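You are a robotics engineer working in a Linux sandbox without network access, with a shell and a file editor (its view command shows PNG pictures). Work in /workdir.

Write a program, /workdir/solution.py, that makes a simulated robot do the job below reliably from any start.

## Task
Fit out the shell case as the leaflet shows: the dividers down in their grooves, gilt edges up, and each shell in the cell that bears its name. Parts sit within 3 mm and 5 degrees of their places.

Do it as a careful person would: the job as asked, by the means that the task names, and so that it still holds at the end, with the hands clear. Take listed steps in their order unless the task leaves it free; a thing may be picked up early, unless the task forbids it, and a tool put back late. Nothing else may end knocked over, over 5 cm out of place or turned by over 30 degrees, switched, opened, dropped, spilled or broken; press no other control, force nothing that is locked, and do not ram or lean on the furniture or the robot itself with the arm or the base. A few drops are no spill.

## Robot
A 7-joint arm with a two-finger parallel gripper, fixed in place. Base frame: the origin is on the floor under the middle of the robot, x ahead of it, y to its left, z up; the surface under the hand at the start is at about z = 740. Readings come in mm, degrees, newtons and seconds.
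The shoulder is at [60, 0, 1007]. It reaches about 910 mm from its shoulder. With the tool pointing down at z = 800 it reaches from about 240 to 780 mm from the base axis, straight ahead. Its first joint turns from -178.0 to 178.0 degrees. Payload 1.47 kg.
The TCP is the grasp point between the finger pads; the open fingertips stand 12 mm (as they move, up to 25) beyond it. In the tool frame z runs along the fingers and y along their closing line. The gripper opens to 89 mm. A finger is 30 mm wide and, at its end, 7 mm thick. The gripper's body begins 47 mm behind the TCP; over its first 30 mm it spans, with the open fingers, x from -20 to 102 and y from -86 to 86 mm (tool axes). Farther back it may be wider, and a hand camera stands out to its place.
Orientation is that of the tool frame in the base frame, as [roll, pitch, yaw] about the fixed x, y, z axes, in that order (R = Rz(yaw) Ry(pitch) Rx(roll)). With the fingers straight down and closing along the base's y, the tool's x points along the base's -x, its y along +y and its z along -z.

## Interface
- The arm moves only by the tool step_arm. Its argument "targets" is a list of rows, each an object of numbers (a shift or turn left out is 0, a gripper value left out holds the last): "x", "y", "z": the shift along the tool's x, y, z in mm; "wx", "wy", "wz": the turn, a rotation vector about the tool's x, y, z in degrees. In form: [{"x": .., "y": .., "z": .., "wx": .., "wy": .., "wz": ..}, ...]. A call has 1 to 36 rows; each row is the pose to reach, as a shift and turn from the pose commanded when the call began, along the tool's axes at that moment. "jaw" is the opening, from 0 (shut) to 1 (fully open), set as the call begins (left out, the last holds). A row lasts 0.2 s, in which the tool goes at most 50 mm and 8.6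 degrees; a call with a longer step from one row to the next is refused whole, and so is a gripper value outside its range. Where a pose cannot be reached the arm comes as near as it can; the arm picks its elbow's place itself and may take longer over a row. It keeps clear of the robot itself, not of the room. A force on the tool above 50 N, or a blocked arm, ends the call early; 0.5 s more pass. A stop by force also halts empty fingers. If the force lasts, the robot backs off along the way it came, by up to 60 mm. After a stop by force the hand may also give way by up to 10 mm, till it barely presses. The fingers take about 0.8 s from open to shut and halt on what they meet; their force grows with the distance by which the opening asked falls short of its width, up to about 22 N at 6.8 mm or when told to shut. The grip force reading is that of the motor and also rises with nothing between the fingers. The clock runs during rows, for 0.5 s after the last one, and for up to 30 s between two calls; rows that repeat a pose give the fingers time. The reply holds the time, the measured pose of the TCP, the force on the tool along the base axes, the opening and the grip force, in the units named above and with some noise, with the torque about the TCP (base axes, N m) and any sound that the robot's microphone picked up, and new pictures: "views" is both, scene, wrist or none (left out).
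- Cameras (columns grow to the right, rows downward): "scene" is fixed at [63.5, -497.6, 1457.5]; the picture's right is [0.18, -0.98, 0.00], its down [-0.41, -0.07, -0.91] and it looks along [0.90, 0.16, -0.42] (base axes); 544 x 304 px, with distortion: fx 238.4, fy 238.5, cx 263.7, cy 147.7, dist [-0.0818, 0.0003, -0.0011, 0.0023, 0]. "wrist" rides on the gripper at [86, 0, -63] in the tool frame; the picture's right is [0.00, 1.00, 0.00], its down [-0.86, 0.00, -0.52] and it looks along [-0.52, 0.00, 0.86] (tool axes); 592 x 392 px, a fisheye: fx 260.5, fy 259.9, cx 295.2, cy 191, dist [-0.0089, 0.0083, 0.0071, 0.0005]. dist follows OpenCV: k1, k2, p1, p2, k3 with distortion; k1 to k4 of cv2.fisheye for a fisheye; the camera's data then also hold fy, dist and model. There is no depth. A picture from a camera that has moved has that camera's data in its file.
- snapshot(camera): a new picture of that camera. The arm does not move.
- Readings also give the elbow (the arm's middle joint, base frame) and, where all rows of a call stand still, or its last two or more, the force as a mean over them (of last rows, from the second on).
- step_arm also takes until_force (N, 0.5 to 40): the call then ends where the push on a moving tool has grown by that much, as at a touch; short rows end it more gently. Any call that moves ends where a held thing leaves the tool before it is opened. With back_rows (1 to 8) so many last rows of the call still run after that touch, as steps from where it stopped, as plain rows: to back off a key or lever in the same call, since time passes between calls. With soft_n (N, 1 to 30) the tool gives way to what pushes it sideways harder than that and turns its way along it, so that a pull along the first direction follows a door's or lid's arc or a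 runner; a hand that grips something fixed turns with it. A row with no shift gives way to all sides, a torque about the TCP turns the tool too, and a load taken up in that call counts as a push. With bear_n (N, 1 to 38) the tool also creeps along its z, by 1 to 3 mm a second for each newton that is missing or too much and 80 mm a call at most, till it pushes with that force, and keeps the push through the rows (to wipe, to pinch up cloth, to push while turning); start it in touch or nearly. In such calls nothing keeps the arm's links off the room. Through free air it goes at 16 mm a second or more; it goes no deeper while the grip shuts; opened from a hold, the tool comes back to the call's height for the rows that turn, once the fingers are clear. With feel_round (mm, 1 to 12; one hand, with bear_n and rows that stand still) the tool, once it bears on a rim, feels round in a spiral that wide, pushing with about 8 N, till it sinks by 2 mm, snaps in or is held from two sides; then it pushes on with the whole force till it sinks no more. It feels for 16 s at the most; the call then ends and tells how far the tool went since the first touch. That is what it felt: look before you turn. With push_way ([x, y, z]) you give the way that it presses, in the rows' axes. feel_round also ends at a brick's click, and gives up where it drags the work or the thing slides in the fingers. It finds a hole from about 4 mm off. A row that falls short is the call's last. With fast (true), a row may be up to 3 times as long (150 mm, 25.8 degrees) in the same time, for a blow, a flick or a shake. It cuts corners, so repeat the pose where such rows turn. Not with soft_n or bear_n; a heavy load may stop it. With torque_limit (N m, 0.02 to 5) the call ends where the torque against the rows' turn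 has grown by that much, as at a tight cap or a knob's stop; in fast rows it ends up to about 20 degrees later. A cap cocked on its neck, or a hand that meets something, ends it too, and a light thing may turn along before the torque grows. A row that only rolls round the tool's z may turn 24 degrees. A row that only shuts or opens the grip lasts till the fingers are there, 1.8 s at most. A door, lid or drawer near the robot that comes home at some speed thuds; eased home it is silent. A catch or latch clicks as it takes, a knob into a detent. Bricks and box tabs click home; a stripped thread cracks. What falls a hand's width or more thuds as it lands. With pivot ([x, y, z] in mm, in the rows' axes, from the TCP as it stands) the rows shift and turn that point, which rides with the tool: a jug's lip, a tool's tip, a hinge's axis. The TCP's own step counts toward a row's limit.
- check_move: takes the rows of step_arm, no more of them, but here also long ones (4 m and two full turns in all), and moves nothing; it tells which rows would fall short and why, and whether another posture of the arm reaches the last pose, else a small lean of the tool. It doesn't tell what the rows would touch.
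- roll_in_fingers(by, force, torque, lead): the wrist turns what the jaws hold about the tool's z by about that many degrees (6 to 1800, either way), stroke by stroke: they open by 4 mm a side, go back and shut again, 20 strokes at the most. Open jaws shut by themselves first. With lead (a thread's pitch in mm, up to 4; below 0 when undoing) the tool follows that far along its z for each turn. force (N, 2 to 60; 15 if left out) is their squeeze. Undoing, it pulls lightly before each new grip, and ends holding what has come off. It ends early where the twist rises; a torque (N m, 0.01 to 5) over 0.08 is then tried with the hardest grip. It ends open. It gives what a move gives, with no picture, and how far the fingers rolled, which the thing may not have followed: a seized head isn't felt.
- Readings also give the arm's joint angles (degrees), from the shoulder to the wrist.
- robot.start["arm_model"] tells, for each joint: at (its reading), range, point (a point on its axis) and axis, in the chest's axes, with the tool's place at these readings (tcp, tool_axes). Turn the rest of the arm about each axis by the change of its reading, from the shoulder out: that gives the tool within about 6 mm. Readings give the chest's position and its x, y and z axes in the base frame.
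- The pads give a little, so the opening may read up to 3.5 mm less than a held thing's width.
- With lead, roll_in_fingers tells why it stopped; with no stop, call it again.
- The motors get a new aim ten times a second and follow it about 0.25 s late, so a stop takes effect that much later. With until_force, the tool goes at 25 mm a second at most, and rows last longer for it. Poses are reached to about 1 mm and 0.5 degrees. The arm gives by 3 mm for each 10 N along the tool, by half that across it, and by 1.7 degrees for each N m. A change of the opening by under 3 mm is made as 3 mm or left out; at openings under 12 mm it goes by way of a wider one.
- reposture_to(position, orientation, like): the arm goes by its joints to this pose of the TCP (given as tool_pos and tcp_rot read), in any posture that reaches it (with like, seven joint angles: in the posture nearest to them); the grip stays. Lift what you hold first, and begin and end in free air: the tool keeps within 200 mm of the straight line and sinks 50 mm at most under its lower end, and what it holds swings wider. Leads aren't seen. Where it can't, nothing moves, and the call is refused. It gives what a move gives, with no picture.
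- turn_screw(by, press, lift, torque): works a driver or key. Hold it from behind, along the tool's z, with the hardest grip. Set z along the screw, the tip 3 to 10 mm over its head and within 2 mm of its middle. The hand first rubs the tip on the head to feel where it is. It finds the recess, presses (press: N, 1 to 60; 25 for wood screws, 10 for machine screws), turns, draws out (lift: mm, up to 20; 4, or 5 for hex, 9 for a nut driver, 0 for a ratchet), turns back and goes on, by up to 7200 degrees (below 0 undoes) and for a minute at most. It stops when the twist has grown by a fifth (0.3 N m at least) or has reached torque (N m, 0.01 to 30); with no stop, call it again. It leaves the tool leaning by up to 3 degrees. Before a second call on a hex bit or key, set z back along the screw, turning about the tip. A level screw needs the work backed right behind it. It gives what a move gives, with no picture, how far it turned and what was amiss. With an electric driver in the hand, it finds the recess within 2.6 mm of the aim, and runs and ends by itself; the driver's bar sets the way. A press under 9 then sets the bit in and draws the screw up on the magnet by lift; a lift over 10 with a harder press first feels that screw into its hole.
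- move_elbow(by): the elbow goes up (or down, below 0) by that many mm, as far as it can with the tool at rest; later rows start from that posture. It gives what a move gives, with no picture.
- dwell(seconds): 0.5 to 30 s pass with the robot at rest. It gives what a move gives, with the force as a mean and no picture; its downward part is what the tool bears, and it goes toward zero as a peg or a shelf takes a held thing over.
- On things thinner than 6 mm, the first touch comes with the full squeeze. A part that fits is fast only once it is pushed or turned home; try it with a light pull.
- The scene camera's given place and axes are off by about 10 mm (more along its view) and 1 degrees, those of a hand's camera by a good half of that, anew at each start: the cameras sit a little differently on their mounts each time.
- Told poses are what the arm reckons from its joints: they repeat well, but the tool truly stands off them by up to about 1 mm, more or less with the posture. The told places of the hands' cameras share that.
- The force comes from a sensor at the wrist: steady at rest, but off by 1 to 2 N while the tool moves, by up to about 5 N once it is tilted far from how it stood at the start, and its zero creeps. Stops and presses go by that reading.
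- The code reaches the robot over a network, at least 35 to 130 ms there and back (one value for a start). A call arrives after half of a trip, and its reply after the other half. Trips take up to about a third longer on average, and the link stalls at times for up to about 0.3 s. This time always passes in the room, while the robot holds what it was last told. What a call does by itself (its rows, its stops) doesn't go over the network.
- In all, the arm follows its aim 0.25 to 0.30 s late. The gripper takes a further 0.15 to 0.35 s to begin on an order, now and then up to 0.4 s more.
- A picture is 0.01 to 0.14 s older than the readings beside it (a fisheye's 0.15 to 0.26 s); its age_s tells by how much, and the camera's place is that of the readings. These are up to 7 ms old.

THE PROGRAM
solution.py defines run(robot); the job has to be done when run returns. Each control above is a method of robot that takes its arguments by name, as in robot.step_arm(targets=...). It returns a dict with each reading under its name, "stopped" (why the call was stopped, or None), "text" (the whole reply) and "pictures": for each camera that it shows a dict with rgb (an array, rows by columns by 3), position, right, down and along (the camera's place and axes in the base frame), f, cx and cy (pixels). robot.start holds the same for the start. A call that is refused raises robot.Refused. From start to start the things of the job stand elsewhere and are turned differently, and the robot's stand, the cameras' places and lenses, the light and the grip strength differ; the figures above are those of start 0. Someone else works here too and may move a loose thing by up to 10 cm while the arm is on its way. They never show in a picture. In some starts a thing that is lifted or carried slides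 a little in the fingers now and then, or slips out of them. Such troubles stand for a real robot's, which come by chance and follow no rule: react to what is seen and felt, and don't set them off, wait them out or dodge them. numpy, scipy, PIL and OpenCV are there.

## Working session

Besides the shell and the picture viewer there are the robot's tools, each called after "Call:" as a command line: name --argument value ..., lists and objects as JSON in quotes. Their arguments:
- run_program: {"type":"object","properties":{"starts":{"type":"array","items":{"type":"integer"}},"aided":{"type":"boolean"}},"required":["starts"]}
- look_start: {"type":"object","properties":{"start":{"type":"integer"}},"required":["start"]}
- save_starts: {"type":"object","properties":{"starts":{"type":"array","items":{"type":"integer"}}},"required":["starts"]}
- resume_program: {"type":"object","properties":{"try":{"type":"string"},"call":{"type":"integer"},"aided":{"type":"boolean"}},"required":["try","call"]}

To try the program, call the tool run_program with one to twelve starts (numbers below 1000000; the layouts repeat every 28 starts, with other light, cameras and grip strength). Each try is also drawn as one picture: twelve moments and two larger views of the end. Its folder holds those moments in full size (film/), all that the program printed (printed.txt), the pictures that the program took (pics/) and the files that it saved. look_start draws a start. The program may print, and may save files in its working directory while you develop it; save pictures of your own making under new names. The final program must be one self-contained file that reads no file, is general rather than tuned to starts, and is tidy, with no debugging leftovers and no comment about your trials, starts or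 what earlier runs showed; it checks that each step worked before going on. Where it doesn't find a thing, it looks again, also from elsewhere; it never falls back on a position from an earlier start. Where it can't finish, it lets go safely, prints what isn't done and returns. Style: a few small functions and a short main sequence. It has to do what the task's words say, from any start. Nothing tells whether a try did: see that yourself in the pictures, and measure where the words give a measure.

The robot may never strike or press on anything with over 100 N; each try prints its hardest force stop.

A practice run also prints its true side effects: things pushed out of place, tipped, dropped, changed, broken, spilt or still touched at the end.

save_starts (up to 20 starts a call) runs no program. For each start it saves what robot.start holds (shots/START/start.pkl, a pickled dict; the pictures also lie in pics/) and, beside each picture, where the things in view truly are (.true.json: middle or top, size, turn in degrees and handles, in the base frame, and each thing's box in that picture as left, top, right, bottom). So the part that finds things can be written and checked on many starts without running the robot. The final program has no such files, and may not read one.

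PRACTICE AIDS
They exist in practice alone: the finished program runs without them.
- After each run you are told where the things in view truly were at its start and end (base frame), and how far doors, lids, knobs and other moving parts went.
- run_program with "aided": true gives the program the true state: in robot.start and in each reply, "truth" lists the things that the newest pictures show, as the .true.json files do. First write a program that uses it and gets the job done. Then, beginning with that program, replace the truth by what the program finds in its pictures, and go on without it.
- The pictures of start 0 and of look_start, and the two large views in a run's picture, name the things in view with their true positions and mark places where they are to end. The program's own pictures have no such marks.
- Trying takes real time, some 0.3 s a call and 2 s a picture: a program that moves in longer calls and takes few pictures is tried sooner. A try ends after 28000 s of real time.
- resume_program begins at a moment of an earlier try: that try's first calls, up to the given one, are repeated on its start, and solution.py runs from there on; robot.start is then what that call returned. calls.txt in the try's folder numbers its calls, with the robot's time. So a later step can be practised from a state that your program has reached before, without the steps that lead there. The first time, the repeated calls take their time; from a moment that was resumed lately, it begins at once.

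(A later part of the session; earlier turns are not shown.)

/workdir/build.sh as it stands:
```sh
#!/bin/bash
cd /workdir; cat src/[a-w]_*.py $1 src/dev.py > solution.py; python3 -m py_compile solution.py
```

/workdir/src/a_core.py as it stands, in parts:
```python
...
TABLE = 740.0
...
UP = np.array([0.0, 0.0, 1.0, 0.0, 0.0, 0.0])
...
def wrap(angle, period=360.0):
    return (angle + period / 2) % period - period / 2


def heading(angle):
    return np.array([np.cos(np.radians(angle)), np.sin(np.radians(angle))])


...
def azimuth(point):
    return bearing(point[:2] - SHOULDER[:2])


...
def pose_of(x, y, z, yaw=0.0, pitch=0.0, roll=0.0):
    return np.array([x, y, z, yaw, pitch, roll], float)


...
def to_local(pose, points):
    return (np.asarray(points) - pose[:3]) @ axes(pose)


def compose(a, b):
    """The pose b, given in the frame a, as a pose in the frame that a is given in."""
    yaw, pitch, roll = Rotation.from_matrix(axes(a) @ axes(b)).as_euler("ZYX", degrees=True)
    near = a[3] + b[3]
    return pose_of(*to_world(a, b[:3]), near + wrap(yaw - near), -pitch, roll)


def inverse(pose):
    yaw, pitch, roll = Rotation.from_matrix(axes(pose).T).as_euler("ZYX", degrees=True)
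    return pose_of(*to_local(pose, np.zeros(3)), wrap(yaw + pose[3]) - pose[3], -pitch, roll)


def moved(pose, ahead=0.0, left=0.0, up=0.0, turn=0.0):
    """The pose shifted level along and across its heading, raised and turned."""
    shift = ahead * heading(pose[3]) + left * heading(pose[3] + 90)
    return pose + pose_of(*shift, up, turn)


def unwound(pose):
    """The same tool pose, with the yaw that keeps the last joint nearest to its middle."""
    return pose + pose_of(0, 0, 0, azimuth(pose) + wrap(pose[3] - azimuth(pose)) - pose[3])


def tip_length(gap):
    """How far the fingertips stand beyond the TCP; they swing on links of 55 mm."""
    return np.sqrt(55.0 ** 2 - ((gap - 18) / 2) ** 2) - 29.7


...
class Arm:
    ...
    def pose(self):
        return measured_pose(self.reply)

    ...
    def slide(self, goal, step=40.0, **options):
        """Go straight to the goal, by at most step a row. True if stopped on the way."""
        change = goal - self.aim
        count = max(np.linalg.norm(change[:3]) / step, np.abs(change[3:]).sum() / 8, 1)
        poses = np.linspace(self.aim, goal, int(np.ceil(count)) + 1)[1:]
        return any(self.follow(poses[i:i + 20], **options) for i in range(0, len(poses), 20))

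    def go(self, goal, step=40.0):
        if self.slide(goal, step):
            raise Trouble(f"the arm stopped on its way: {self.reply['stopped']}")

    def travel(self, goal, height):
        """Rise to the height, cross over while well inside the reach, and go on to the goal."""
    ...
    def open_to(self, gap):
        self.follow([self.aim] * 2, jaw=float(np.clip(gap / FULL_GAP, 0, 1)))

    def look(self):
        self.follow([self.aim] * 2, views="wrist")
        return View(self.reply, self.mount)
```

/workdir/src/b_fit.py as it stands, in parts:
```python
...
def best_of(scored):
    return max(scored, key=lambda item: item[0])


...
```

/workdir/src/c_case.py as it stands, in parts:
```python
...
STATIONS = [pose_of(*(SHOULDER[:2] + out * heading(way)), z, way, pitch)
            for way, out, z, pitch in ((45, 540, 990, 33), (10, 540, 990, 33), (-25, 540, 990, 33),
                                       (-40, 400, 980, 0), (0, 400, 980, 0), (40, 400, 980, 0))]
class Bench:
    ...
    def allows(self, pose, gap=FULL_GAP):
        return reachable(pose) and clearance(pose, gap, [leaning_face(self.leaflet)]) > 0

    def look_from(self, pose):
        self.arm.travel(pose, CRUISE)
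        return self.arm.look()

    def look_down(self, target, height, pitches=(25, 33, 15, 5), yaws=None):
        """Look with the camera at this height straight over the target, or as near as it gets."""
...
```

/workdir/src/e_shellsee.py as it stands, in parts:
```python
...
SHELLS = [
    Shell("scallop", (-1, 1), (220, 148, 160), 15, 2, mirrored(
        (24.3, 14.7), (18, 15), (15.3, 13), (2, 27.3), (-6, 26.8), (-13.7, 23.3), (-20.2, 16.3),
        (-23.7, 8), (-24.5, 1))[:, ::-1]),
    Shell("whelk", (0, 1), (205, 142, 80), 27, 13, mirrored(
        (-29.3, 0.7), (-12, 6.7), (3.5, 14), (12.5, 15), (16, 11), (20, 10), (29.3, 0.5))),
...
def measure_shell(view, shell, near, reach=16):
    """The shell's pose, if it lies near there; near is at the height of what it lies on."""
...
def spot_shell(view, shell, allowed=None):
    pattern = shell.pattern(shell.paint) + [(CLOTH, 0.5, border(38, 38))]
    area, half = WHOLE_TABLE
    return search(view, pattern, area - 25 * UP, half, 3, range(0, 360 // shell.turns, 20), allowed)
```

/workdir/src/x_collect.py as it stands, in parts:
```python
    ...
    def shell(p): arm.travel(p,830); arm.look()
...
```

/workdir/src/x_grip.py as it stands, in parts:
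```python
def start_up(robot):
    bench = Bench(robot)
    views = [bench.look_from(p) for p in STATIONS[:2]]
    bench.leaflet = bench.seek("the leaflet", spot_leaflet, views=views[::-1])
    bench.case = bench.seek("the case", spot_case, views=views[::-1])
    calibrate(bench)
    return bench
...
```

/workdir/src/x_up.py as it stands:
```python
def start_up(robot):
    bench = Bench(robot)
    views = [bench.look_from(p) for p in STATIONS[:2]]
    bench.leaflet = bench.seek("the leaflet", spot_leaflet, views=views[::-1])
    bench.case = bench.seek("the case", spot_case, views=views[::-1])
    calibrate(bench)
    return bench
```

```bash
cd /workdir && cat src/x_up.py > src/x_grip.py && cat >> src/x_grip.py <<'E'
def width(shell, turn):
    s = shell.outline[:, :2] @ heading(turn + 90)
    a = shell.outline[:, :2] @ heading(turn)
    return s.max() - s.min(), (s.max() + s.min()) / 2, (a[s.argmax()] + a[s.argmin()]) / 2
def run(robot):
    np.set_printoptions(precision=1, suppress=True, linewidth=200)
    bench = start_up(robot); arm = bench.arm
    views = [bench.look_from(p) for p in STATIONS[1:]]
    S = {s.name: s for s in SHELLS}
    home = pose_of(500, -400, TABLE)
    for name, tests in (
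        ('scallop', [('g', 90, 0, 20)] * 3 + [('g', 90, 0, 29)] * 2 + [('g', t, 0, 0) for t in (75, 60, 45, 30, 15, 0)] + [('g', 90, 20, 0), ('g', 90, 30, 0), ('g', 45, 25, 0), ('g', 0, 25, 0), ('d', 0, 0, 0), ('d', 0, 0, 10), ('d', 0, 25, 0)]),
        ('starfish', [('g', 90, 0, 20)] * 3 + [('g', 0, 0, 29)] * 2 + [('g', 0, 20, 0), ('g', 0, 30, 0), ('g', 90, 25, 0), ('d', 0, 0, 0), ('d', 0, 0, 10), ('d', 0, 25, 0)]),
        ('cockle', [('g', 90, 30, 0), ('d', 0, 25, 0)]), ('moon snail', [('g', 90, 30, 0)])):
        sh = S[name]; p = best_of(spot_shell(v, sh) for v in views)[1]; p[2] = TABLE
        p = measure_shell(bench.look_down(p, 170), sh, p)[2]
        for mode, turn, pitch, drop in tests:
            if mode == 'g':
                w, c, a = width(sh, turn)
                if name == 'starfish':
                    w += 2.5; a = 8
                g = moved(moved(p, turn=turn), a, c)
                g = min((unwound(moved(g, turn=t)) for t in (0, 180)), key=lambda q: abs(q[3] - azimuth(q)))
                if pitch: g = compose(moved(g, -2) + pose_of(0, 0, 0, 0, pitch), pose_of(15, 0, 0))
                g = compose(g, tip_length(w) * UP); g = moved(g, 0, -1.2)
                if not bench.allows(g): print(name, turn, pitch, 'unreachable'); continue
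                arm.open_to(w + 8); arm.travel(g + 35 * UP, 830); arm.go(g + 4 * UP, 12)
                extra = (tip_length(w) - tip_length(arm.gap)) * np.cos(np.radians(pitch))
                hit = arm.slide(g - (extra + 3) * UP, 1.5, until_force=3)
                z = arm.pose[2] + extra - g[2]; g[2] += z
                arm.go(g - 0.8 * UP); arm.open_to(w - 9); g1 = arm.gap; f = arm.reply['force']
                arm.slide(g + 30 * UP, 12); arm.look(); g2 = arm.gap
                if g2 > w - 7: arm.slide(g + (drop + .5) * UP, 8)
                arm.open_to(w + 4); arm.go(g + 45 * UP, 20)
                info = f'w {w:.1f} touch {hit} {z:.1f} gap {g1} {g2} F {f}'
            else:
                g = compose(pose_of(*p[:2], TABLE + sh.height, azimuth(p), pitch), pose_of(15 * (pitch > 0), 0, tip_length(8)))
                arm.open_to(8); arm.travel(g + 20 * UP, 830); arm.go(g + 5 * UP, 12)
                hit = arm.slide(g - 8 * UP, 1.5, until_force=2.5); f = arm.reply['force']; z = arm.pose[2] - g[2]
                here = arm.pose - 1.2 * UP; arm.go(here); f = arm.reply['force']
                arm.go(moved(here, -5 if not pitch else -30, 0, 0, drop), 2.5); f2 = arm.reply['force']; arm.go(arm.aim + 30 * UP, 10)
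                info = f'touch {hit} {z:.1f} F {f} {f2}'
            arm.open_to(89)
            sc, share, q = measure_shell(bench.look_down(p, 170), sh, p, 40); d = compose(inverse(p), q); d[3] = wrap(d[3])
            lv = g * [1, 1, 1, 1, 0, 0]
            print(name, (mode, turn, pitch, drop), info, 'tool shift', to_local(lv, q[:3])[:2] - to_local(lv, p[:3])[:2], round(d[3], 1), round(share, 2)); p = q
E
./build.sh src/x_grip.py
```

```text
(no output)
```

Call:
run_program --starts '[1]'

```text
start 1: the program ran to its end; ended at 591 s after 438 calls; force stops 0; side effects: none; picture: runs/011_start1/film.png
truly, at the start (base frame, mm): shell case middle [568.0, 157.0, 757.0], turned 173.0 degrees; long divider middle [578.0, 493.0, 760.0], turned 4.0 degrees; long divider middle [582.0, 445.0, 760.0], turned 4.0 degrees; short divider middle [586.0, 397.0, 760.0], turned 4.0 degrees; short divider middle [589.0, 349.0, 760.0], turned 4.0 degrees; small scallop shell middle [540.0, -251.0, 747.0], turned -96.0 degrees; small whelk shell middle [715.0, -43.0, 753.0], turned 41.0 degrees; small cockle shell middle [380.0, -157.0, 750.0], turned -125.0 degrees; small cowrie shell middle [316.0, -18.0, 750.0], turned 74.0 degrees; small red starfish middle [756.0, 55.0, 747.0], turned 7.0 degrees; small moon snail shell middle [637.0, -19.0, 750.0], turned 155.0 degrees; small turret shell middle [642.0, -120.0, 749.0], turned 61.0 degrees; small urchin shell middle [319.0, 72.0, 751.0], turned 147.0 degrees; small olive shell middle [444.0, -80.0, 750.0], turned -148.0 degrees
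truly, at the end (base frame, mm): shell case middle [568.0, 157.0, 757.0], turned 173.0 degrees; long divider middle [578.0, 493.0, 760.0], turned 4.0 degrees; long divider middle [582.0, 445.0, 760.0], turned 4.0 degrees; short divider middle [586.0, 397.0, 760.0], turned 4.0 degrees; short divider middle [589.0, 349.0, 760.0], turned 4.0 degrees; small scallop shell middle [501.0, -245.0, 747.0], turned -66.0 degrees; small whelk shell middle [715.0, -43.0, 753.0], turned 41.0 degrees; small cockle shell middle [381.0, -154.0, 750.0], turned -125.0 degrees; small cowrie shell middle [316.0, -18.0, 750.0], turned 74.0 degrees; small red starfish middle [741.0, 49.0, 747.0], turned 6.0 degrees; small moon snail shell middle [639.0, -20.0, 750.0], turned 154.0 degrees; small turret shell middle [642.0, -120.0, 749.0], turned 61.0 degrees; small urchin shell middle [319.0, 72.0, 751.0], turned 147.0 degrees; small olive shell middle [444.0, -80.0, 750.0], turned -148.0 degrees; shell case leaflet middle [906.0, 158.0, 873.0], turned -87.0 degrees; divider block middle [584.0, 421.0, 747.0], turned 4.0 degrees
.6, 0.2, 1.8] tool shift [ 1.5 -0.7] 3.7 0.97
scallop ('g', 90, 0, 29) w 54.3 touch True -0.0 gap 54.3 54.3 F [1.5, 0.6, 2.5] tool shift [-0.  -0.9] 4.9 0.97
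scallop ('g', 90, 0, 29) w 54.3 touch True 0.2 gap 54.3 54.3 F [-0.8, -0.1, 2.8] tool shift [-2.3 -2.1] 5.8 0.94
scallop ('g', 75, 0, 0) w 53.8 touch True -0.0 gap 52.9 52.9 F [-0.5, -0.3, 2.6] tool shift [ 0.  -2.5] 0.0 0.99
scallop ('g', 60, 0, 0) w 51.5 touch True 0.1 gap 51.5 51.5 F [-0.5, -0.6, 2.6] tool shift [-0.7 -1.9] -1.3 0.97
scallop ('g', 45, 0, 0) w 53.4 touch True 0.0 gap 52.4 52.4 F [0.5, 0.5, 2.9] tool shift [-1.4 -2.4] -1.1 0.94
scallop ('g', 30, 0, 0) w 53.8 touch True -0.0 gap 53.2 53.2 F [-0.6, -0.2, 2.4] tool shift [-0.1 -1.1] 0.6 0.97
scallop ('g', 15, 0, 0) w 52.0 touch True -0.1 gap 50.7 50.7 F [-0.2, -0.7, 3.1] tool shift [-0.  -1.3] 0.4 0.97
scallop ('g', 0, 0, 0) w 48.8 touch True 0.0 gap 46.5 46.5 F [-0.1, 0.0, 2.6] tool shift [-0.6  0.3] 0.4 0.96
scallop ('g', 90, 20, 0) w 54.3 touch True 0.1 gap 54.3 54.3 F [1.6, -1.1, 1.9] tool shift [ 0.4 -2.3] -0.0 0.97
scallop ('g', 90, 30, 0) w 54.3 touch True 0.2 gap 54.3 54.3 F [0.1, -0.5, 2.3] tool shift [ 0.4 -1.9] -0.2 0.97
scallop 45 25 unreachable
scallop ('g', 0, 25, 0) w 48.8 touch True 0.0 gap 42.3 42.3 F [-0.6, -1.1, 4.1] tool shift [-1.4  0.3] -0.5 0.96
scallop ('d', 0, 0, 0) touch True -0.4 F [-0.4, 0.0, 2.1] [0.9, -0.2, 2.6] tool shift [-5.   0.2] 0.7 0.97
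scallop ('d', 0, 0, 10) touch True -0.4 F [-0.3, 0.3, 2.0] [0.7, 0.1, 2.3] tool shift [-5.6  0. ] 7.7 0.97
scallop ('d', 0, 25, 0) touch True -0.5 F [0.3, -0.7, 2.0] [0.6, -0.5, 3.0] tool shift [-30.6   0.4] 0.1 0.93
starfish 90 0 unreachable
starfish 90 0 unreachable
starfish 90 0 unreachable
starfish 0 0 unreachable
starfish 0 0 unreachable
starfish ('g', 0, 20, 0) w 53.6 touch True 0.3 gap 54.0 54.0 F [-0.1, -0.5, 2.3] tool shift [-0.5 -1.7] -1.8 1.0
starfish 0 30 unreachable
starfish 90 25 unreachable
starfish ('d', 0, 0, 0) touch True -1.8 F [-0.8, 0.0, 2.5] [0.8, 0.3, 2.5] tool shift [-4.8 -1.3] -0.2 0.97
starfish ('d', 0, 0, 10) touch True -2.1 F [0.3, -0.3, 1.6] [1.1, -0.2, 2.5] tool shift [-3.7 -0.7] 1.4 0.97
starfish ('d', 0, 25, 0) touch True -2.0 F [0.4, -0.6, 1.5] [0.2, -0.6, -0.1] tool shift [-5.7 -1.3] 0.4 0.99
cockle 90 30 unreachable
cockle ('d', 0, 25, 0) touch True -1.3 F [0.2, -1.4, 3.5] [0.4, -1.0, 0.0] tool shift [0.3 3.4] -0.5 1.0
moon snail ('g', 90, 30, 0) w 39.8 touch True 0.1 gap 39.2 39.2 F [-0.2, -0.1, 2.3] tool shift [-0.5 -1.5] -1.2 1.0
```

```bash
cd /workdir && cat runs/011_start1/printed.txt | head -12
```

```text
scallop ('g', 90, 0, 20) w 54.3 touch True -0.0 gap 54.9 54.9 F [0.2, -0.1, 1.9] tool shift [-3.6 -1. ] 3.7 0.94
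scallop ('g', 90, 0, 20) w 54.3 touch True 0.1 gap 54.3 54.3 F [-0.6, -0.3, 3.0] tool shift [ 3.3 -0.6] 5.7 0.96
scallop ('g', 90, 0, 20) w 54.3 touch True 0.1 gap 54.9 54.9 F [0.6, 0.2, 1.8] tool shift [ 1.5 -0.7] 3.7 0.97
scallop ('g', 90, 0, 29) w 54.3 touch True -0.0 gap 54.3 54.3 F [1.5, 0.6, 2.5] tool shift [-0.  -0.9] 4.9 0.97
scallop ('g', 90, 0, 29) w 54.3 touch True 0.2 gap 54.3 54.3 F [-0.8, -0.1, 2.8] tool shift [-2.3 -2.1] 5.8 0.94
scallop ('g', 75, 0, 0) w 53.8 touch True -0.0 gap 52.9 52.9 F [-0.5, -0.3, 2.6] tool shift [ 0.  -2.5] 0.0 0.99
scallop ('g', 60, 0, 0) w 51.5 touch True 0.1 gap 51.5 51.5 F [-0.5, -0.6, 2.6] tool shift [-0.7 -1.9] -1.3 0.97
scallop ('g', 45, 0, 0) w 53.4 touch True 0.0 gap 52.4 52.4 F [0.5, 0.5, 2.9] tool shift [-1.4 -2.4] -1.1 0.94
scallop ('g', 30, 0, 0) w 53.8 touch True -0.0 gap 53.2 53.2 F [-0.6, -0.2, 2.4] tool shift [-0.1 -1.1] 0.6 0.97
scallop ('g', 15, 0, 0) w 52.0 touch True -0.1 gap 50.7 50.7 F [-0.2, -0.7, 3.1] tool shift [-0.  -1.3] 0.4 0.97
scallop ('g', 0, 0, 0) w 48.8 touch True 0.0 gap 46.5 46.5 F [-0.1, 0.0, 2.6] tool shift [-0.6  0.3] 0.4 0.96
scallop ('g', 90, 20, 0) w 54.3 touch True 0.1 gap 54.3 54.3 F [1.6, -1.1, 1.9] tool shift [ 0.4 -2.3] -0.0 0.97
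```

```bash
cd /workdir && ls -la . src runs && cat build.sh && cat src/a_core.py
```

```text
.:
total 87684
drwxr-xr-x  9 agent agent     4096 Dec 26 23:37 .
drwxr-xr-x 22 root  root      4096 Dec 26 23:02 ..
drwxr-xr-x  2 agent agent     4096 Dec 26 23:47 __pycache__
-rw-r--r--  1 agent agent 14032102 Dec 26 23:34 avg.pkl
-rw-r--r--  1 agent agent     2133 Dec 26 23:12 ba0.py
-rwxr-xr-x  1 agent agent      107 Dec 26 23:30 build.sh
-rw-r--r--  1 agent agent     1472 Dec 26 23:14 cam0.py
-rw-r--r--  1 agent agent      581 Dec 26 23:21 ds.py
-rw-r--r--  1 agent agent     2263 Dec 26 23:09 explib.py
-rw-r--r--  1 agent agent     2400 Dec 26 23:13 geo0.py
-rw-r--r--  1 agent agent      350 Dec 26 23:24 lib.py
-rw-r--r--  1 agent agent      425 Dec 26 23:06 mont.py
-rw-r--r--  1 agent agent      745 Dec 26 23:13 mount0.pkl
-rw-r--r--  1 agent agent     2042 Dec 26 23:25 mounts.pkl
drwxr-xr-x  2 agent agent     4096 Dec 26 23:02 pics
drwxr-xr-x 22 agent agent     4096 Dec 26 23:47 runs
-rw-r--r--  1 agent agent 75613752 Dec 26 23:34 shellviews.pkl
drwxr-xr-x 30 agent agent     4096 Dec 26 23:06 shots
-rw-r--r--  1 agent agent    38155 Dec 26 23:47 solution.py
drwxr-xr-x  2 agent agent     4096 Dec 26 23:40 src
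drwxr-xr-x  3 agent agent     4096 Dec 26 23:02 start0
-rw-r--r--  1 agent agent      536 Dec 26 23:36 t.py
-rw-r--r--  1 agent agent      748 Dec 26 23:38 t2.py
-rw-r--r--  1 agent agent      929 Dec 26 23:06 tr.py
drwxr-xr-x  2 agent agent     4096 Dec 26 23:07 view

runs:
total 88
drwxr-xr-x 22 agent agent 4096 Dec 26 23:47 .
drwxr-xr-x  9 agent agent 4096 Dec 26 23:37 ..
drwxr-xr-x  3 agent agent 4096 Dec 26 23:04 002_start1
drwxr-xr-x  4 agent agent 4096 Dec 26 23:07 004_start0
drwxr-xr-x  4 agent agent 4096 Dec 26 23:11 005_start0
drwxr-xr-x  4 agent agent 4096 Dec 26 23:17 006_start0
drwxr-xr-x  4 agent agent 4096 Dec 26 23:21 007_start1
drwxr-xr-x  4 agent agent 4096 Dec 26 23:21 007_start13
drwxr-xr-x  4 agent agent 4096 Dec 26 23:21 007_start15
drwxr-xr-x  4 agent agent 4096 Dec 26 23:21 007_start17
drwxr-xr-x  4 agent agent 4096 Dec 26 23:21 007_start2
drwxr-xr-x  4 agent agent 4096 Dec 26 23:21 007_start25
drwxr-xr-x  4 agent agent 4096 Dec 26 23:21 007_start27
drwxr-xr-x  4 agent agent 4096 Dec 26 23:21 007_start3
drwxr-xr-x  4 agent agent 4096 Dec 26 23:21 007_start4
drwxr-xr-x  4 agent agent 4096 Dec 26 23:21 007_start5
drwxr-xr-x  4 agent agent 4096 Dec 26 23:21 007_start7
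drwxr-xr-x  4 agent agent 4096 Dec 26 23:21 007_start9
drwxr-xr-x  4 agent agent 4096 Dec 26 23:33 008_start1
drwxr-xr-x  4 agent agent 4096 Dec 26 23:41 009_start2
drwxr-xr-x  4 agent agent 4096 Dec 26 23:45 010_start2
drwxr-xr-x  4 agent agent 4096 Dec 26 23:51 011_start1

src:
total 68
drwxr-xr-x 2 agent agent 4096 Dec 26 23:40 .
drwxr-xr-x 9 agent agent 4096 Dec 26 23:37 ..
-rw-r--r-- 1 agent agent 9583 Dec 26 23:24 a_core.py
-rw-r--r-- 1 agent agent 5604 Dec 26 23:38 b_fit.py
-rw-r--r-- 1 agent agent 7454 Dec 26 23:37 c_case.py
-rw-r--r-- 1 agent agent 4018 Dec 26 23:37 d_div.py
-rw-r--r-- 1 agent agent 1479 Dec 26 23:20 dev.py
-rw-r--r-- 1 agent agent 6311 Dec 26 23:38 e_shellsee.py
-rw-r--r-- 1 agent agent 1422 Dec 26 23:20 x_collect.py
-rw-r--r-- 1 agent agent 3706 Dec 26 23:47 x_grip.py
-rw-r--r-- 1 agent agent 2781 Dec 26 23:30 x_ins.py
-rw-r--r-- 1 agent agent  288 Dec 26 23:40 x_up.py
#!/bin/bash
cd /workdir; cat src/[a-w]_*.py $1 src/dev.py > solution.py; python3 -m py_compile solution.py
"""Fit out the shell case: long dividers, short dividers, then the nine shells.

Lengths are in mm and angles in degrees. A pose is [x, y, z, yaw, pitch, roll]; for the tool,
yaw is the heading of its camera side, and pitch and roll lean the fingers ahead and to the left.
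"""
import itertools

import cv2
import numpy as np
from scipy import ndimage, optimize
from scipy.spatial.transform import Rotation

TABLE = 740.0
SHOULDER = np.array([60.0, 0.0, 1007.0])
FULL_GAP = 89.0
TEAL = np.float32([86, 130, 130])
UP = np.array([0.0, 0.0, 1.0, 0.0, 0.0, 0.0])


class Trouble(Exception):
    """A step did not work as planned."""


# ---------------------------------------------------------------- geometry

def wrap(angle, period=360.0):
    return (angle + period / 2) % period - period / 2


def heading(angle):
    return np.array([np.cos(np.radians(angle)), np.sin(np.radians(angle))])


def bearing(vector):
    return np.degrees(np.arctan2(vector[1], vector[0]))


def azimuth(point):
    return bearing(point[:2] - SHOULDER[:2])


def distance(a, b):
    return np.hypot(a[0] - b[0], a[1] - b[1])


def unit(vectors):
    return vectors / np.linalg.norm(vectors, axis=-1, keepdims=True)


def pose_of(x, y, z, yaw=0.0, pitch=0.0, roll=0.0):
    return np.array([x, y, z, yaw, pitch, roll], float)


def axes(pose):
    return Rotation.from_euler("ZYX", [pose[3], -pose[4], pose[5]], degrees=True).as_matrix()


def tool_axes(pose):
    return axes(pose) * [1, -1, -1]


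def to_world(pose, points):
    return np.asarray(points) @ axes(pose).T + pose[:3]


def to_local(pose, points):
    return (np.asarray(points) - pose[:3]) @ axes(pose)


def compose(a, b):
    """The pose b, given in the frame a, as a pose in the frame that a is given in."""
    yaw, pitch, roll = Rotation.from_matrix(axes(a) @ axes(b)).as_euler("ZYX", degrees=True)
    near = a[3] + b[3]
    return pose_of(*to_world(a, b[:3]), near + wrap(yaw - near), -pitch, roll)


def inverse(pose):
    yaw, pitch, roll = Rotation.from_matrix(axes(pose).T).as_euler("ZYX", degrees=True)
    return pose_of(*to_local(pose, np.zeros(3)), wrap(yaw + pose[3]) - pose[3], -pitch, roll)


def moved(pose, ahead=0.0, left=0.0, up=0.0, turn=0.0):
    """The pose shifted level along and across its heading, raised and turned."""
    shift = ahead * heading(pose[3]) + left * heading(pose[3] + 90)
    return pose + pose_of(*shift, up, turn)


def unwound(pose):
    """The same tool pose, with the yaw that keeps the last joint nearest to its middle."""
    return pose + pose_of(0, 0, 0, azimuth(pose) + wrap(pose[3] - azimuth(pose)) - pose[3])


def tip_length(gap):
    """How far the fingertips stand beyond the TCP; they swing on links of 55 mm."""
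    return np.sqrt(55.0 ** 2 - ((gap - 18) / 2) ** 2) - 29.7


def reachable(pose):
    """Whether the arm takes this tool pose, elbow up and clear of its limits."""
    frame = tool_axes(pose)
    fingers = frame[:, 2]
    flange = pose[:3] - 247 * fingers - SHOULDER
    forearm = unit(flange)
    for _ in range(4):
        offset = unit(forearm - (forearm @ fingers) * fingers)
        wrist = flange - 76 * offset
        span, out = np.linalg.norm(wrist), np.hypot(*wrist[:2])
        bend = np.arccos(np.clip((span ** 2 + 351.2 ** 2 - 297.7 ** 2) / (702.4 * span), -1, 1))
        slope = np.arctan2(wrist[2], out) - bend - np.radians(12.7)
        forearm = np.r_[wrist[:2] / out * np.cos(slope), np.sin(slope)]
    near = azimuth(pose) - pose[3]
    last_joint = near + wrap(-bearing(offset @ frame) - near)
    return (span < 642 and out > 115 and abs(last_joint) < 162
            and forearm @ fingers < np.cos(np.radians(14)) and offset @ flange > 0)


# ---------------------------------------------------------------- pictures

def balanced(rgb):
    """The picture with its exposure and colour cast evened out on the teal table."""
    red, green, blue = rgb.transpose(2, 0, 1)
    table = (green > 40) & (green > 1.2 * red) & (np.abs(blue - green) < 0.14 * green)
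    return rgb * TEAL / np.median(rgb[table], axis=0) if table.sum() > 2000 else rgb


class View:
    """A picture of the hand camera; mount is the camera's shift and turn from its told place."""

    def __init__(self, reply, mount):
        self.data = reply["pictures"]["wrist"]
        self.rgb = balanced(self.data["rgb"].astype(np.float32))
        self.tool, self.gap = measured_pose(reply), reply["finger_gap"]
        told = np.array([self.data[key] for key in ("right", "down", "along")]).T
        self.told = Rotation.from_matrix(told).as_matrix()
        self.remount(mount)

    def remount(self, mount):
        self.mount = mount
        self.position = self.data["position"] + self.told @ mount[:3]
        self.frame = self.told @ Rotation.from_rotvec(mount[3:], degrees=True).as_matrix()
        return self

    def project(self, points):
        local = (points - self.position) @ self.frame
        radius = np.hypot(local[..., 0], local[..., 1]) + 1e-9
        angle = np.arctan2(radius, local[..., 2])
        scale = angle * np.polyval([*self.data["dist"][::-1], 1], angle ** 2) / radius
        focal, middle = [self.data["f"], self.data["fy"]], [self.data["cx"], self.data["cy"]]
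        return local[..., :2] * scale[..., None] * focal + middle

    def sees(self, points):
        """Which points lie inside the picture and not behind the hand."""
        pixels = self.project(points)
        height, width = self.rgb.shape[:2]
        inside = (pixels[..., 1] > 3) & (pixels[..., 1] < height - 45)
        inside &= np.hypot(pixels[..., 0] - width / 2, pixels[..., 1] - height / 2) < 0.47 * width
        eye = to_local(self.tool, self.position)
        ray = to_local(self.tool, points) - eye
        for front in (17.0, -17.0):
            hit = eye + ray * ((front - eye[0]) / np.minimum(ray[..., :1], -1e-6))
            side, above_tip = np.abs(hit[..., 1]) - self.gap / 2, hit[..., 2] + tip_length(self.gap)
            inside &= ~((above_tip > -3) & (side > -5) & (side < np.where(above_tip > 36, 60, 16)))
        return inside

    def colours(self, points):
        return sample(self.rgb, self.project(points))


def sample(image, pixels):
    pixels = pixels.astype(np.float32)
    return cv2.remap(image, pixels[..., 0], pixels[..., 1], cv2.INTER_LINEAR)


def grid(pose, half_x, half_y, step):
    """A raster of points in the pose's plane; columns run along its x, rows along its y."""
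    x, y = np.meshgrid(np.arange(-half_x, half_x + step / 2, step),
                       np.arange(-half_y, half_y + step / 2, step))
    return to_world(pose, np.dstack([x, y, 0 * x]))


# ---------------------------------------------------------------- the arm

def measured_pose(reply):
    frame = Rotation.from_euler("xyz", reply["tcp_rot"], degrees=True).as_matrix() * [1, -1, -1]
    yaw, pitch, roll = Rotation.from_matrix(frame).as_euler("ZYX", degrees=True)
    near = azimuth(np.array(reply["tool_pos"])) - reply["joint angles"][6]
    return pose_of(*reply["tool_pos"], near + wrap(yaw - near), -pitch, roll)


class Arm:
    """Moves the tool to poses in the base frame; aim is the pose last commanded."""

    def __init__(self, robot):
        self.robot, self.reply = robot, robot.start
        self.aim = self.pose
        self.mount = np.zeros(6)

    @property
    def pose(self):
        return measured_pose(self.reply)

    @property
    def gap(self):
        return self.reply["finger_gap"]

    def follow(self, poses, **options):
        """Run the poses as the rows of one call. True if the call was stopped early."""
        frame = tool_axes(self.aim)
        rows = []
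        for pose in poses:
            turn = Rotation.from_matrix(frame.T @ tool_axes(pose)).as_rotvec(degrees=True)
            values = np.r_[(pose[:3] - self.aim[:3]) @ frame, turn].tolist()
            rows.append(dict(zip(("x", "y", "z", "wx", "wy", "wz"), values)))
        self.reply = self.robot.step_arm(targets=rows, **options)
        self.aim = np.array(poses[-1], float)
        error = np.abs(self.pose - self.aim)
        if self.reply["stopped"] or error[:3].max() > 6 or error[3:].max() > 3:
            self.aim = self.pose
            return True
        return False

    def slide(self, goal, step=40.0, **options):
        """Go straight to the goal, by at most step a row. True if stopped on the way."""
        change = goal - self.aim
        count = max(np.linalg.norm(change[:3]) / step, np.abs(change[3:]).sum() / 8, 1)
        poses = np.linspace(self.aim, goal, int(np.ceil(count)) + 1)[1:]
        return any(self.follow(poses[i:i + 20], **options) for i in range(0, len(poses), 20))

    def go(self, goal, step=40.0):
        if self.slide(goal, step):
            raise Trouble(f"the arm stopped on its way: {self.reply['stopped']}")

    def travel(self, goal, height):
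        """Rise to the height, cross over while well inside the reach, and go on to the goal."""
        ends = [np.r_[p[:2], max(p[2], height), p[3:]] for p in (self.aim, goal)]
        inner = [p - pose_of(*max(distance(p, SHOULDER) - 600, 0) * heading(azimuth(p)), 0)
                 for p in ends]
        direct = all(map(reachable, np.linspace(*ends, 9)))
        for pose in (ends[0], *([] if direct else inner), ends[1], goal):
            if np.abs(pose - self.aim).max() > 0.05:
                self.go(pose)

    def open_to(self, gap):
        self.follow([self.aim] * 2, jaw=float(np.clip(gap / FULL_GAP, 0, 1)))

    def look(self):
        self.follow([self.aim] * 2, views="wrist")
        return View(self.reply, self.mount)
```

```bash
cd /workdir && cat src/b_fit.py src/c_case.py
```

```text
# ---------------------------------------------------------------- finding things by colour

def tint(rgb):
    """Red over green, blue over green and brightness, all as logarithms."""
    red, green, blue = np.moveaxis(np.log(rgb + 12), -1, 0)
    return np.stack([red - green, blue - green, (red + green + blue) / 3], axis=-1)


def paint(usual, spread):
    """A function that tells how like this tint a colour is, from 0 to 1."""
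    return lambda rgb: np.exp(-0.5 * np.sum(((tint(rgb) - usual) / spread) ** 2, axis=-1))


CLOTH = paint((-0.38, 0.00, 4.8), (0.12, 0.08, 1.0))
FELT = paint((-0.37, 0.29, 4.8), (0.16, 0.11, 1.0))
ROSEWOOD = paint((0.42, -0.15, 4.2), (0.22, 0.12, 0.7))
GOLD = paint((0.08, -0.64, 5.25), (0.12, 0.25, 0.3))
PAPER = paint((-0.03, -0.02, 5.3), (0.10, 0.08, 0.5))


def patch(half_x, half_y, x=0.0, y=0.0, step=2.0):
    return grid(pose_of(x, y, 0), half_x, half_y, step).reshape(-1, 3)


def border(half_x, half_y):
    return np.concatenate([patch(half_x, 0, y=side * half_y) for side in (-1, 1)]
                          + [patch(0, half_y, x=side * half_x) for side in (-1, 1)])


def search(view, pattern, area, half, step, turns, allowed=None):
    """Where in the area a pattern of (paint, weight, spots) shows best; gives score and pose."""
    margin = int(max(np.linalg.norm(spots, axis=1).max() for *_, spots in pattern) / step) + 1
    points = grid(area, half[0] + margin * step, half[1] + margin * step, step)
    colours, seen = view.colours(points), view.sees(points)
    maps = {like: np.float32(like(colours) * seen) for like in {part[0] for part in pattern}}
    middles = points[margin:-margin, margin:-margin]
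    wanted = 1 if allowed is None else allowed(middles)
    found = []
    for turn in turns:
        kernels = {like: np.zeros((2 * margin + 1,) * 2, np.float32) for like in maps}
        for like, weight, spots in pattern:
            cells = np.rint(to_world(pose_of(0, 0, 0, turn), spots) / step).astype(int) + margin
            np.add.at(kernels[like], (cells[:, 1], cells[:, 0]), weight / len(spots))
        scores = wanted * sum(cv2.matchTemplate(maps[p], kernels[p], cv2.TM_CCORR) for p in maps)
        best = np.unravel_index(scores.argmax(), scores.shape)
        found.append((scores[best], pose_of(*middles[best], area[3] + turn)))
    return best_of(found)


def best_of(scored):
    return max(scored, key=lambda item: item[0])


# ---------------------------------------------------------------- measuring things by their edges

def edge(start, end, across, channel, spacing=4.0):
    """Rows of [point, direction, across, channel]; the colour channel rises across the edge."""
    start, end = np.array(start, float), np.array(end, float)
    points = np.linspace(start, end, max(int(np.linalg.norm(end - start) / spacing) + 1, 3))
    return np.array([[point, unit(end - start), across, channel] for point in points])


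def trace(view, pose, edges, reach):
    """Look within reach (pixels) of each edge point; gives edges, pixels found and normals."""
    points = to_world(pose, edges[:, 0])
    pixels = view.project(points)
    along, across = (view.project(points + edges[:, i] @ axes(pose).T) - pixels for i in (1, 2))
    normals = unit(along)[:, ::-1] * [1, -1]
    normals *= np.sign(np.sum(normals * across, axis=1, keepdims=True))
    steps = np.arange(-reach - 3, reach + 3.1, 0.5)
    lines = pixels[:, None] + normals[:, None] * steps[:, None]
    profiles = np.einsum("nkc,nc->nk", sample(view.rgb, lines), edges[:, 3])
    rise = ndimage.gaussian_filter1d(profiles, 1.8, order=1)[:, 5:-5]
    peak = rise[:, 1:-1].argmax(axis=1) + 1
    before, top, after = (rise[np.arange(len(peak)), peak + i] for i in (-1, 0, 1))
    found = view.sees(points) & (top > 1.2) & (top >= np.maximum(before, after))
    shift = steps[peak + 5] + 0.25 * (before - after) / np.minimum(before - 2 * top + after, -1e-6)
    return edges[found], (pixels + normals * shift[:, None])[found], normals[found]


def fit(views, model, pose, freedom, reaches=(14, 6, 3), loose_mount=False):
    """Fit the model's edges to the views; gives the share that fits, and the pose.

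    Freedom is how far each value of the pose may be off, along the pose's own axes. The share is
    the smaller of those for edges that face along x and along y.
    """
    scale = np.r_[freedom, np.array([6, 6, 8, 1, 1, 1]) * loose_mount]
    mount, change = views[0].mount, np.zeros(12)

    def placed(change):
        for view in views:
            view.remount(mount + (change * scale)[6:])
        return compose(pose, (change * scale)[:6])

    def misses(place):
        return np.concatenate([
            np.sum((view.project(to_world(place, found[:, 0])) - pixels) * normals, axis=1)
            for view, (found, pixels, normals) in zip(views, traces)])

    def count(edges):
        return np.bincount(np.abs(edges[:, 2, :2]).argmax(axis=1), minlength=2)

    place = pose
    for reach in reaches:
        edges = [model(to_local(place, view.position)) for view in views]
        traces = [trace(view, place, rows, reach) for view, rows in zip(views, edges)]
        change = optimize.least_squares(lambda c: np.r_[misses(placed(c)) * 6 / reach, c], change,
                                        loss="soft_l1" if reach > 4 else "cauchy", xtol=1e-4).x
        place = placed(change)
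    in_view = sum(count(e[view.sees(to_world(place, e[:, 0]))]) for view, e in zip(views, edges))
    fitting = count(np.concatenate([found for found, *_ in traces])[np.abs(misses(place)) < 1])
    return (fitting / np.maximum(in_view, 3)).min(), place


# ---------------------------------------------------------------- the case and the leaflet

RIM, FLOOR = 774.0, 746.7
OUTSIDE, INSIDE = np.array([130.0, 112.0]), np.array([118.0, 100.0])
CELL = np.array([81.0, 69.0])
WHOLE_TABLE = pose_of(560, 80, RIM), (340, 660)
LEVEL = np.array([10, 10, 0, 3, 0, 0])
CASE = [(FELT, 0.4, patch(96, 78, step=6)), (ROSEWOOD, 0.4, border(124, 106)),
        (CLOTH, 0.2, border(146, 128))]
LEAFLET = [(PAPER, 0.6, patch(2, 204, x=6)), (CLOTH, 0.4, patch(4, 204, x=-9)),
           (PAPER, -0.1, patch(2, 8, 6, 224)), (PAPER, -0.1, patch(2, 8, 6, -224))]


def case_edges(eye):
    """The outline of the case and of its blue floor, as seen from eye (origin on the rim)."""
    edges = []
    for axis, side in itertools.product((0, 1), (-1, 1)):
        out, along = np.eye(3)[axis] * side, np.eye(3)[1 - axis]
        beyond = eye @ out - OUTSIDE[axis]
        for half, height, channel in (
                (OUTSIDE, RIM if beyond < 0 else TABLE, (-1, 1, 0)),
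                (INSIDE, FLOOR if beyond < -12 else RIM, (1, 0, -1))):
            middle, span = out * half[axis] + [0, 0, height - RIM], along * (half[1 - axis] - 8)
            edges.append(edge(middle - span, middle + span, out, channel))
    return np.concatenate(edges)


def label_score(view, case):
    """How white the strips are where the names stand, if the case reads this way round."""
    strips = np.stack([patch(100, 3, y=row * CELL[1] + 25) for row in (-1, 0)])
    points = to_world(case - (RIM - FLOOR) * UP, strips)
    return np.sum(PAPER(view.colours(points)) * view.sees(points))


def spot_case(view):
    score, case = search(view, CASE, *WHOLE_TABLE, 5, range(0, 180, 4))
    return case if score > 0.4 else None


def spot_leaflet(view):
    """The middle of the leaflet's lower front edge, heading into the leaflet."""
    score, foot = search(view, LEAFLET, pose_of(820, 100, TABLE), (150, 450), 3, range(-30, 31, 2))
    return foot if score > 0.72 else None


# ---------------------------------------------------------------- keeping clear

def box(pose, half_x, half_y, height):
    """An obstacle that stands on the table: the pose of its middle, and its half sizes."""
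    return pose_of(*pose[:2], TABLE + height / 2, pose[3]), np.array([half_x, half_y, height / 2])


def hand_points(gap):
    """Points on the fingers, their links and the body of the hand, in the tool's own frame."""
    tip, inner = -tip_length(gap), gap / 2
    blocks = [(np.linspace(-15, 15, 7), [inner, inner + 7], tip + np.arange(0, 37, 4)),
              ([-9, -3, 3, 9], [inner + 12.5], tip + np.arange(8, 37, 4)),
              ([-15, 0, 15], [inner + 14, inner + 24], [tip + 40]),
              (np.linspace(-20, 102, 5), [0, 43, 86], [47, 85])]
    half = np.array([point for block in blocks for point in itertools.product(*block)])
    return np.r_[half, half * [1, -1, 1]]


def clearance(pose, gap, obstacles):
    """How near the hand comes to any of the obstacles; below zero it runs into one."""
    points, nearest = to_world(pose, hand_points(gap)), np.inf
    for middle, half in obstacles:
        beyond = np.abs(to_local(middle, points)) - half
        gaps = np.linalg.norm(np.maximum(beyond, 0), axis=1) + np.minimum(beyond.max(axis=1), 0)
        nearest = min(nearest, gaps.min())
    return nearest


def walls(case, divided=True):
    """The case's walls, and its dividers, as obstacles."""
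    lines = [(124, 0, 6, 112), (0, 106, 130, 6), *[(40.5, 0, 3, 100), (0, 34.5, 118, 3)] * divided]
    return [box(moved(case, x * side, y * side), half_x, half_y, RIM - TABLE)
            for x, y, half_x, half_y in lines for side in (-1, 1)]


def leaning_face(foot):
    """The leaflet as an obstacle, with some room to spare."""
    face = compose(foot + pose_of(0, 0, 0, 0, -25), pose_of(85, 0, 150))
    return face, np.array([100.0, 225.0, 170.0])


# ---------------------------------------------------------------- looking around

CRUISE = 850.0
STATIONS = [pose_of(*(SHOULDER[:2] + out * heading(way)), z, way, pitch)
            for way, out, z, pitch in ((45, 540, 990, 33), (10, 540, 990, 33), (-25, 540, 990, 33),
                                       (-40, 400, 980, 0), (0, 400, 980, 0), (40, 400, 980, 0))]


class Bench:
    """The arm, and where things were last seen."""

    def __init__(self, robot):
        self.arm = Arm(robot)
        self.case = self.leaflet = self.rack = None
        self.shells = {}

    def allows(self, pose, gap=FULL_GAP):
        return reachable(pose) and clearance(pose, gap, [leaning_face(self.leaflet)]) > 0

    def look_from(self, pose):
        self.arm.travel(pose, CRUISE)
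        return self.arm.look()

    def look_down(self, target, height, pitches=(25, 33, 15, 5), yaws=None):
        """Look with the camera at this height straight over the target, or as near as it gets."""
        yaws = azimuth(target) + np.array([0, 40, -40, 80, -80]) if yaws is None else yaws
        for back, yaw, pitch in itertools.product(range(0, 301, 20), yaws, pitches):
            pose = unwound(pose_of(*target[:2], TABLE + height, yaw, pitch))
            pose[:3] -= axes(pose) @ [86, 0, 63] + np.r_[back * heading(azimuth(target)), 0]
            if pose[2] > RIM + 35 and self.allows(pose):
                return self.look_from(pose)
        raise Trouble("there is no place to look from")

    def seek(self, what, spot, near=None, views=()):
        """Try spot on the views at hand, from over the last known place, then from all around."""
        close = (self.look_down(near, 260) for _ in range(near is not None))
        for view in itertools.chain(views, close, map(self.look_from, STATIONS)):
            found = spot(view)
            if found is not None:
                return found
        raise Trouble(f"{what} is not to be seen")


def calibrate(bench):
    """Look at the case from all sides, for its place and the true mounting of the camera."""
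    for _ in range(4):
        rough = bench.seek("the case", spot_case, bench.case, [bench.look_down(bench.case, 250)])
        views = [bench.look_down(rough, 250)]
        for turn, height, back in ((-120, 900, 10), (-120, 835, 25), (0, 835, 25), (0, 920, 0),
                                   (120, 900, 10), (120, 835, 25)):
            pose = moved(pose_of(*rough[:2], height, azimuth(rough) + turn), -back)
            if bench.allows(pose):
                views.append(bench.look_from(pose))
        share, case = fit(views, case_edges, rough, LEVEL, (20, 10, 5, 3), loose_mount=True)
        bench.case = max((case, moved(case, turn=180)), key=lambda c: label_score(views[0], c))
        if share > 0.8:
            bench.arm.mount = views[0].mount
            return
    raise Trouble("the case cannot be measured")


def sees_case(bench, view):
    """Measure the case anew in this view. False if it is not where it was."""
    share, case = fit([view], case_edges, bench.case, LEVEL)
    if share > 0.5:
        bench.case = case
    return share > 0.5


def find_case(bench):
    """Look down on the case and measure it, wherever it stands now."""
    for _ in range(3):
        view = bench.look_down(bench.case, 230)
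        if sees_case(bench, view):
            return view
        rough = bench.seek("the case", spot_case, bench.case, [view])
        rough[3] = bench.case[3] + wrap(rough[3] - bench.case[3], 180)
        bench.case = rough
    raise Trouble("the case cannot be measured")
```

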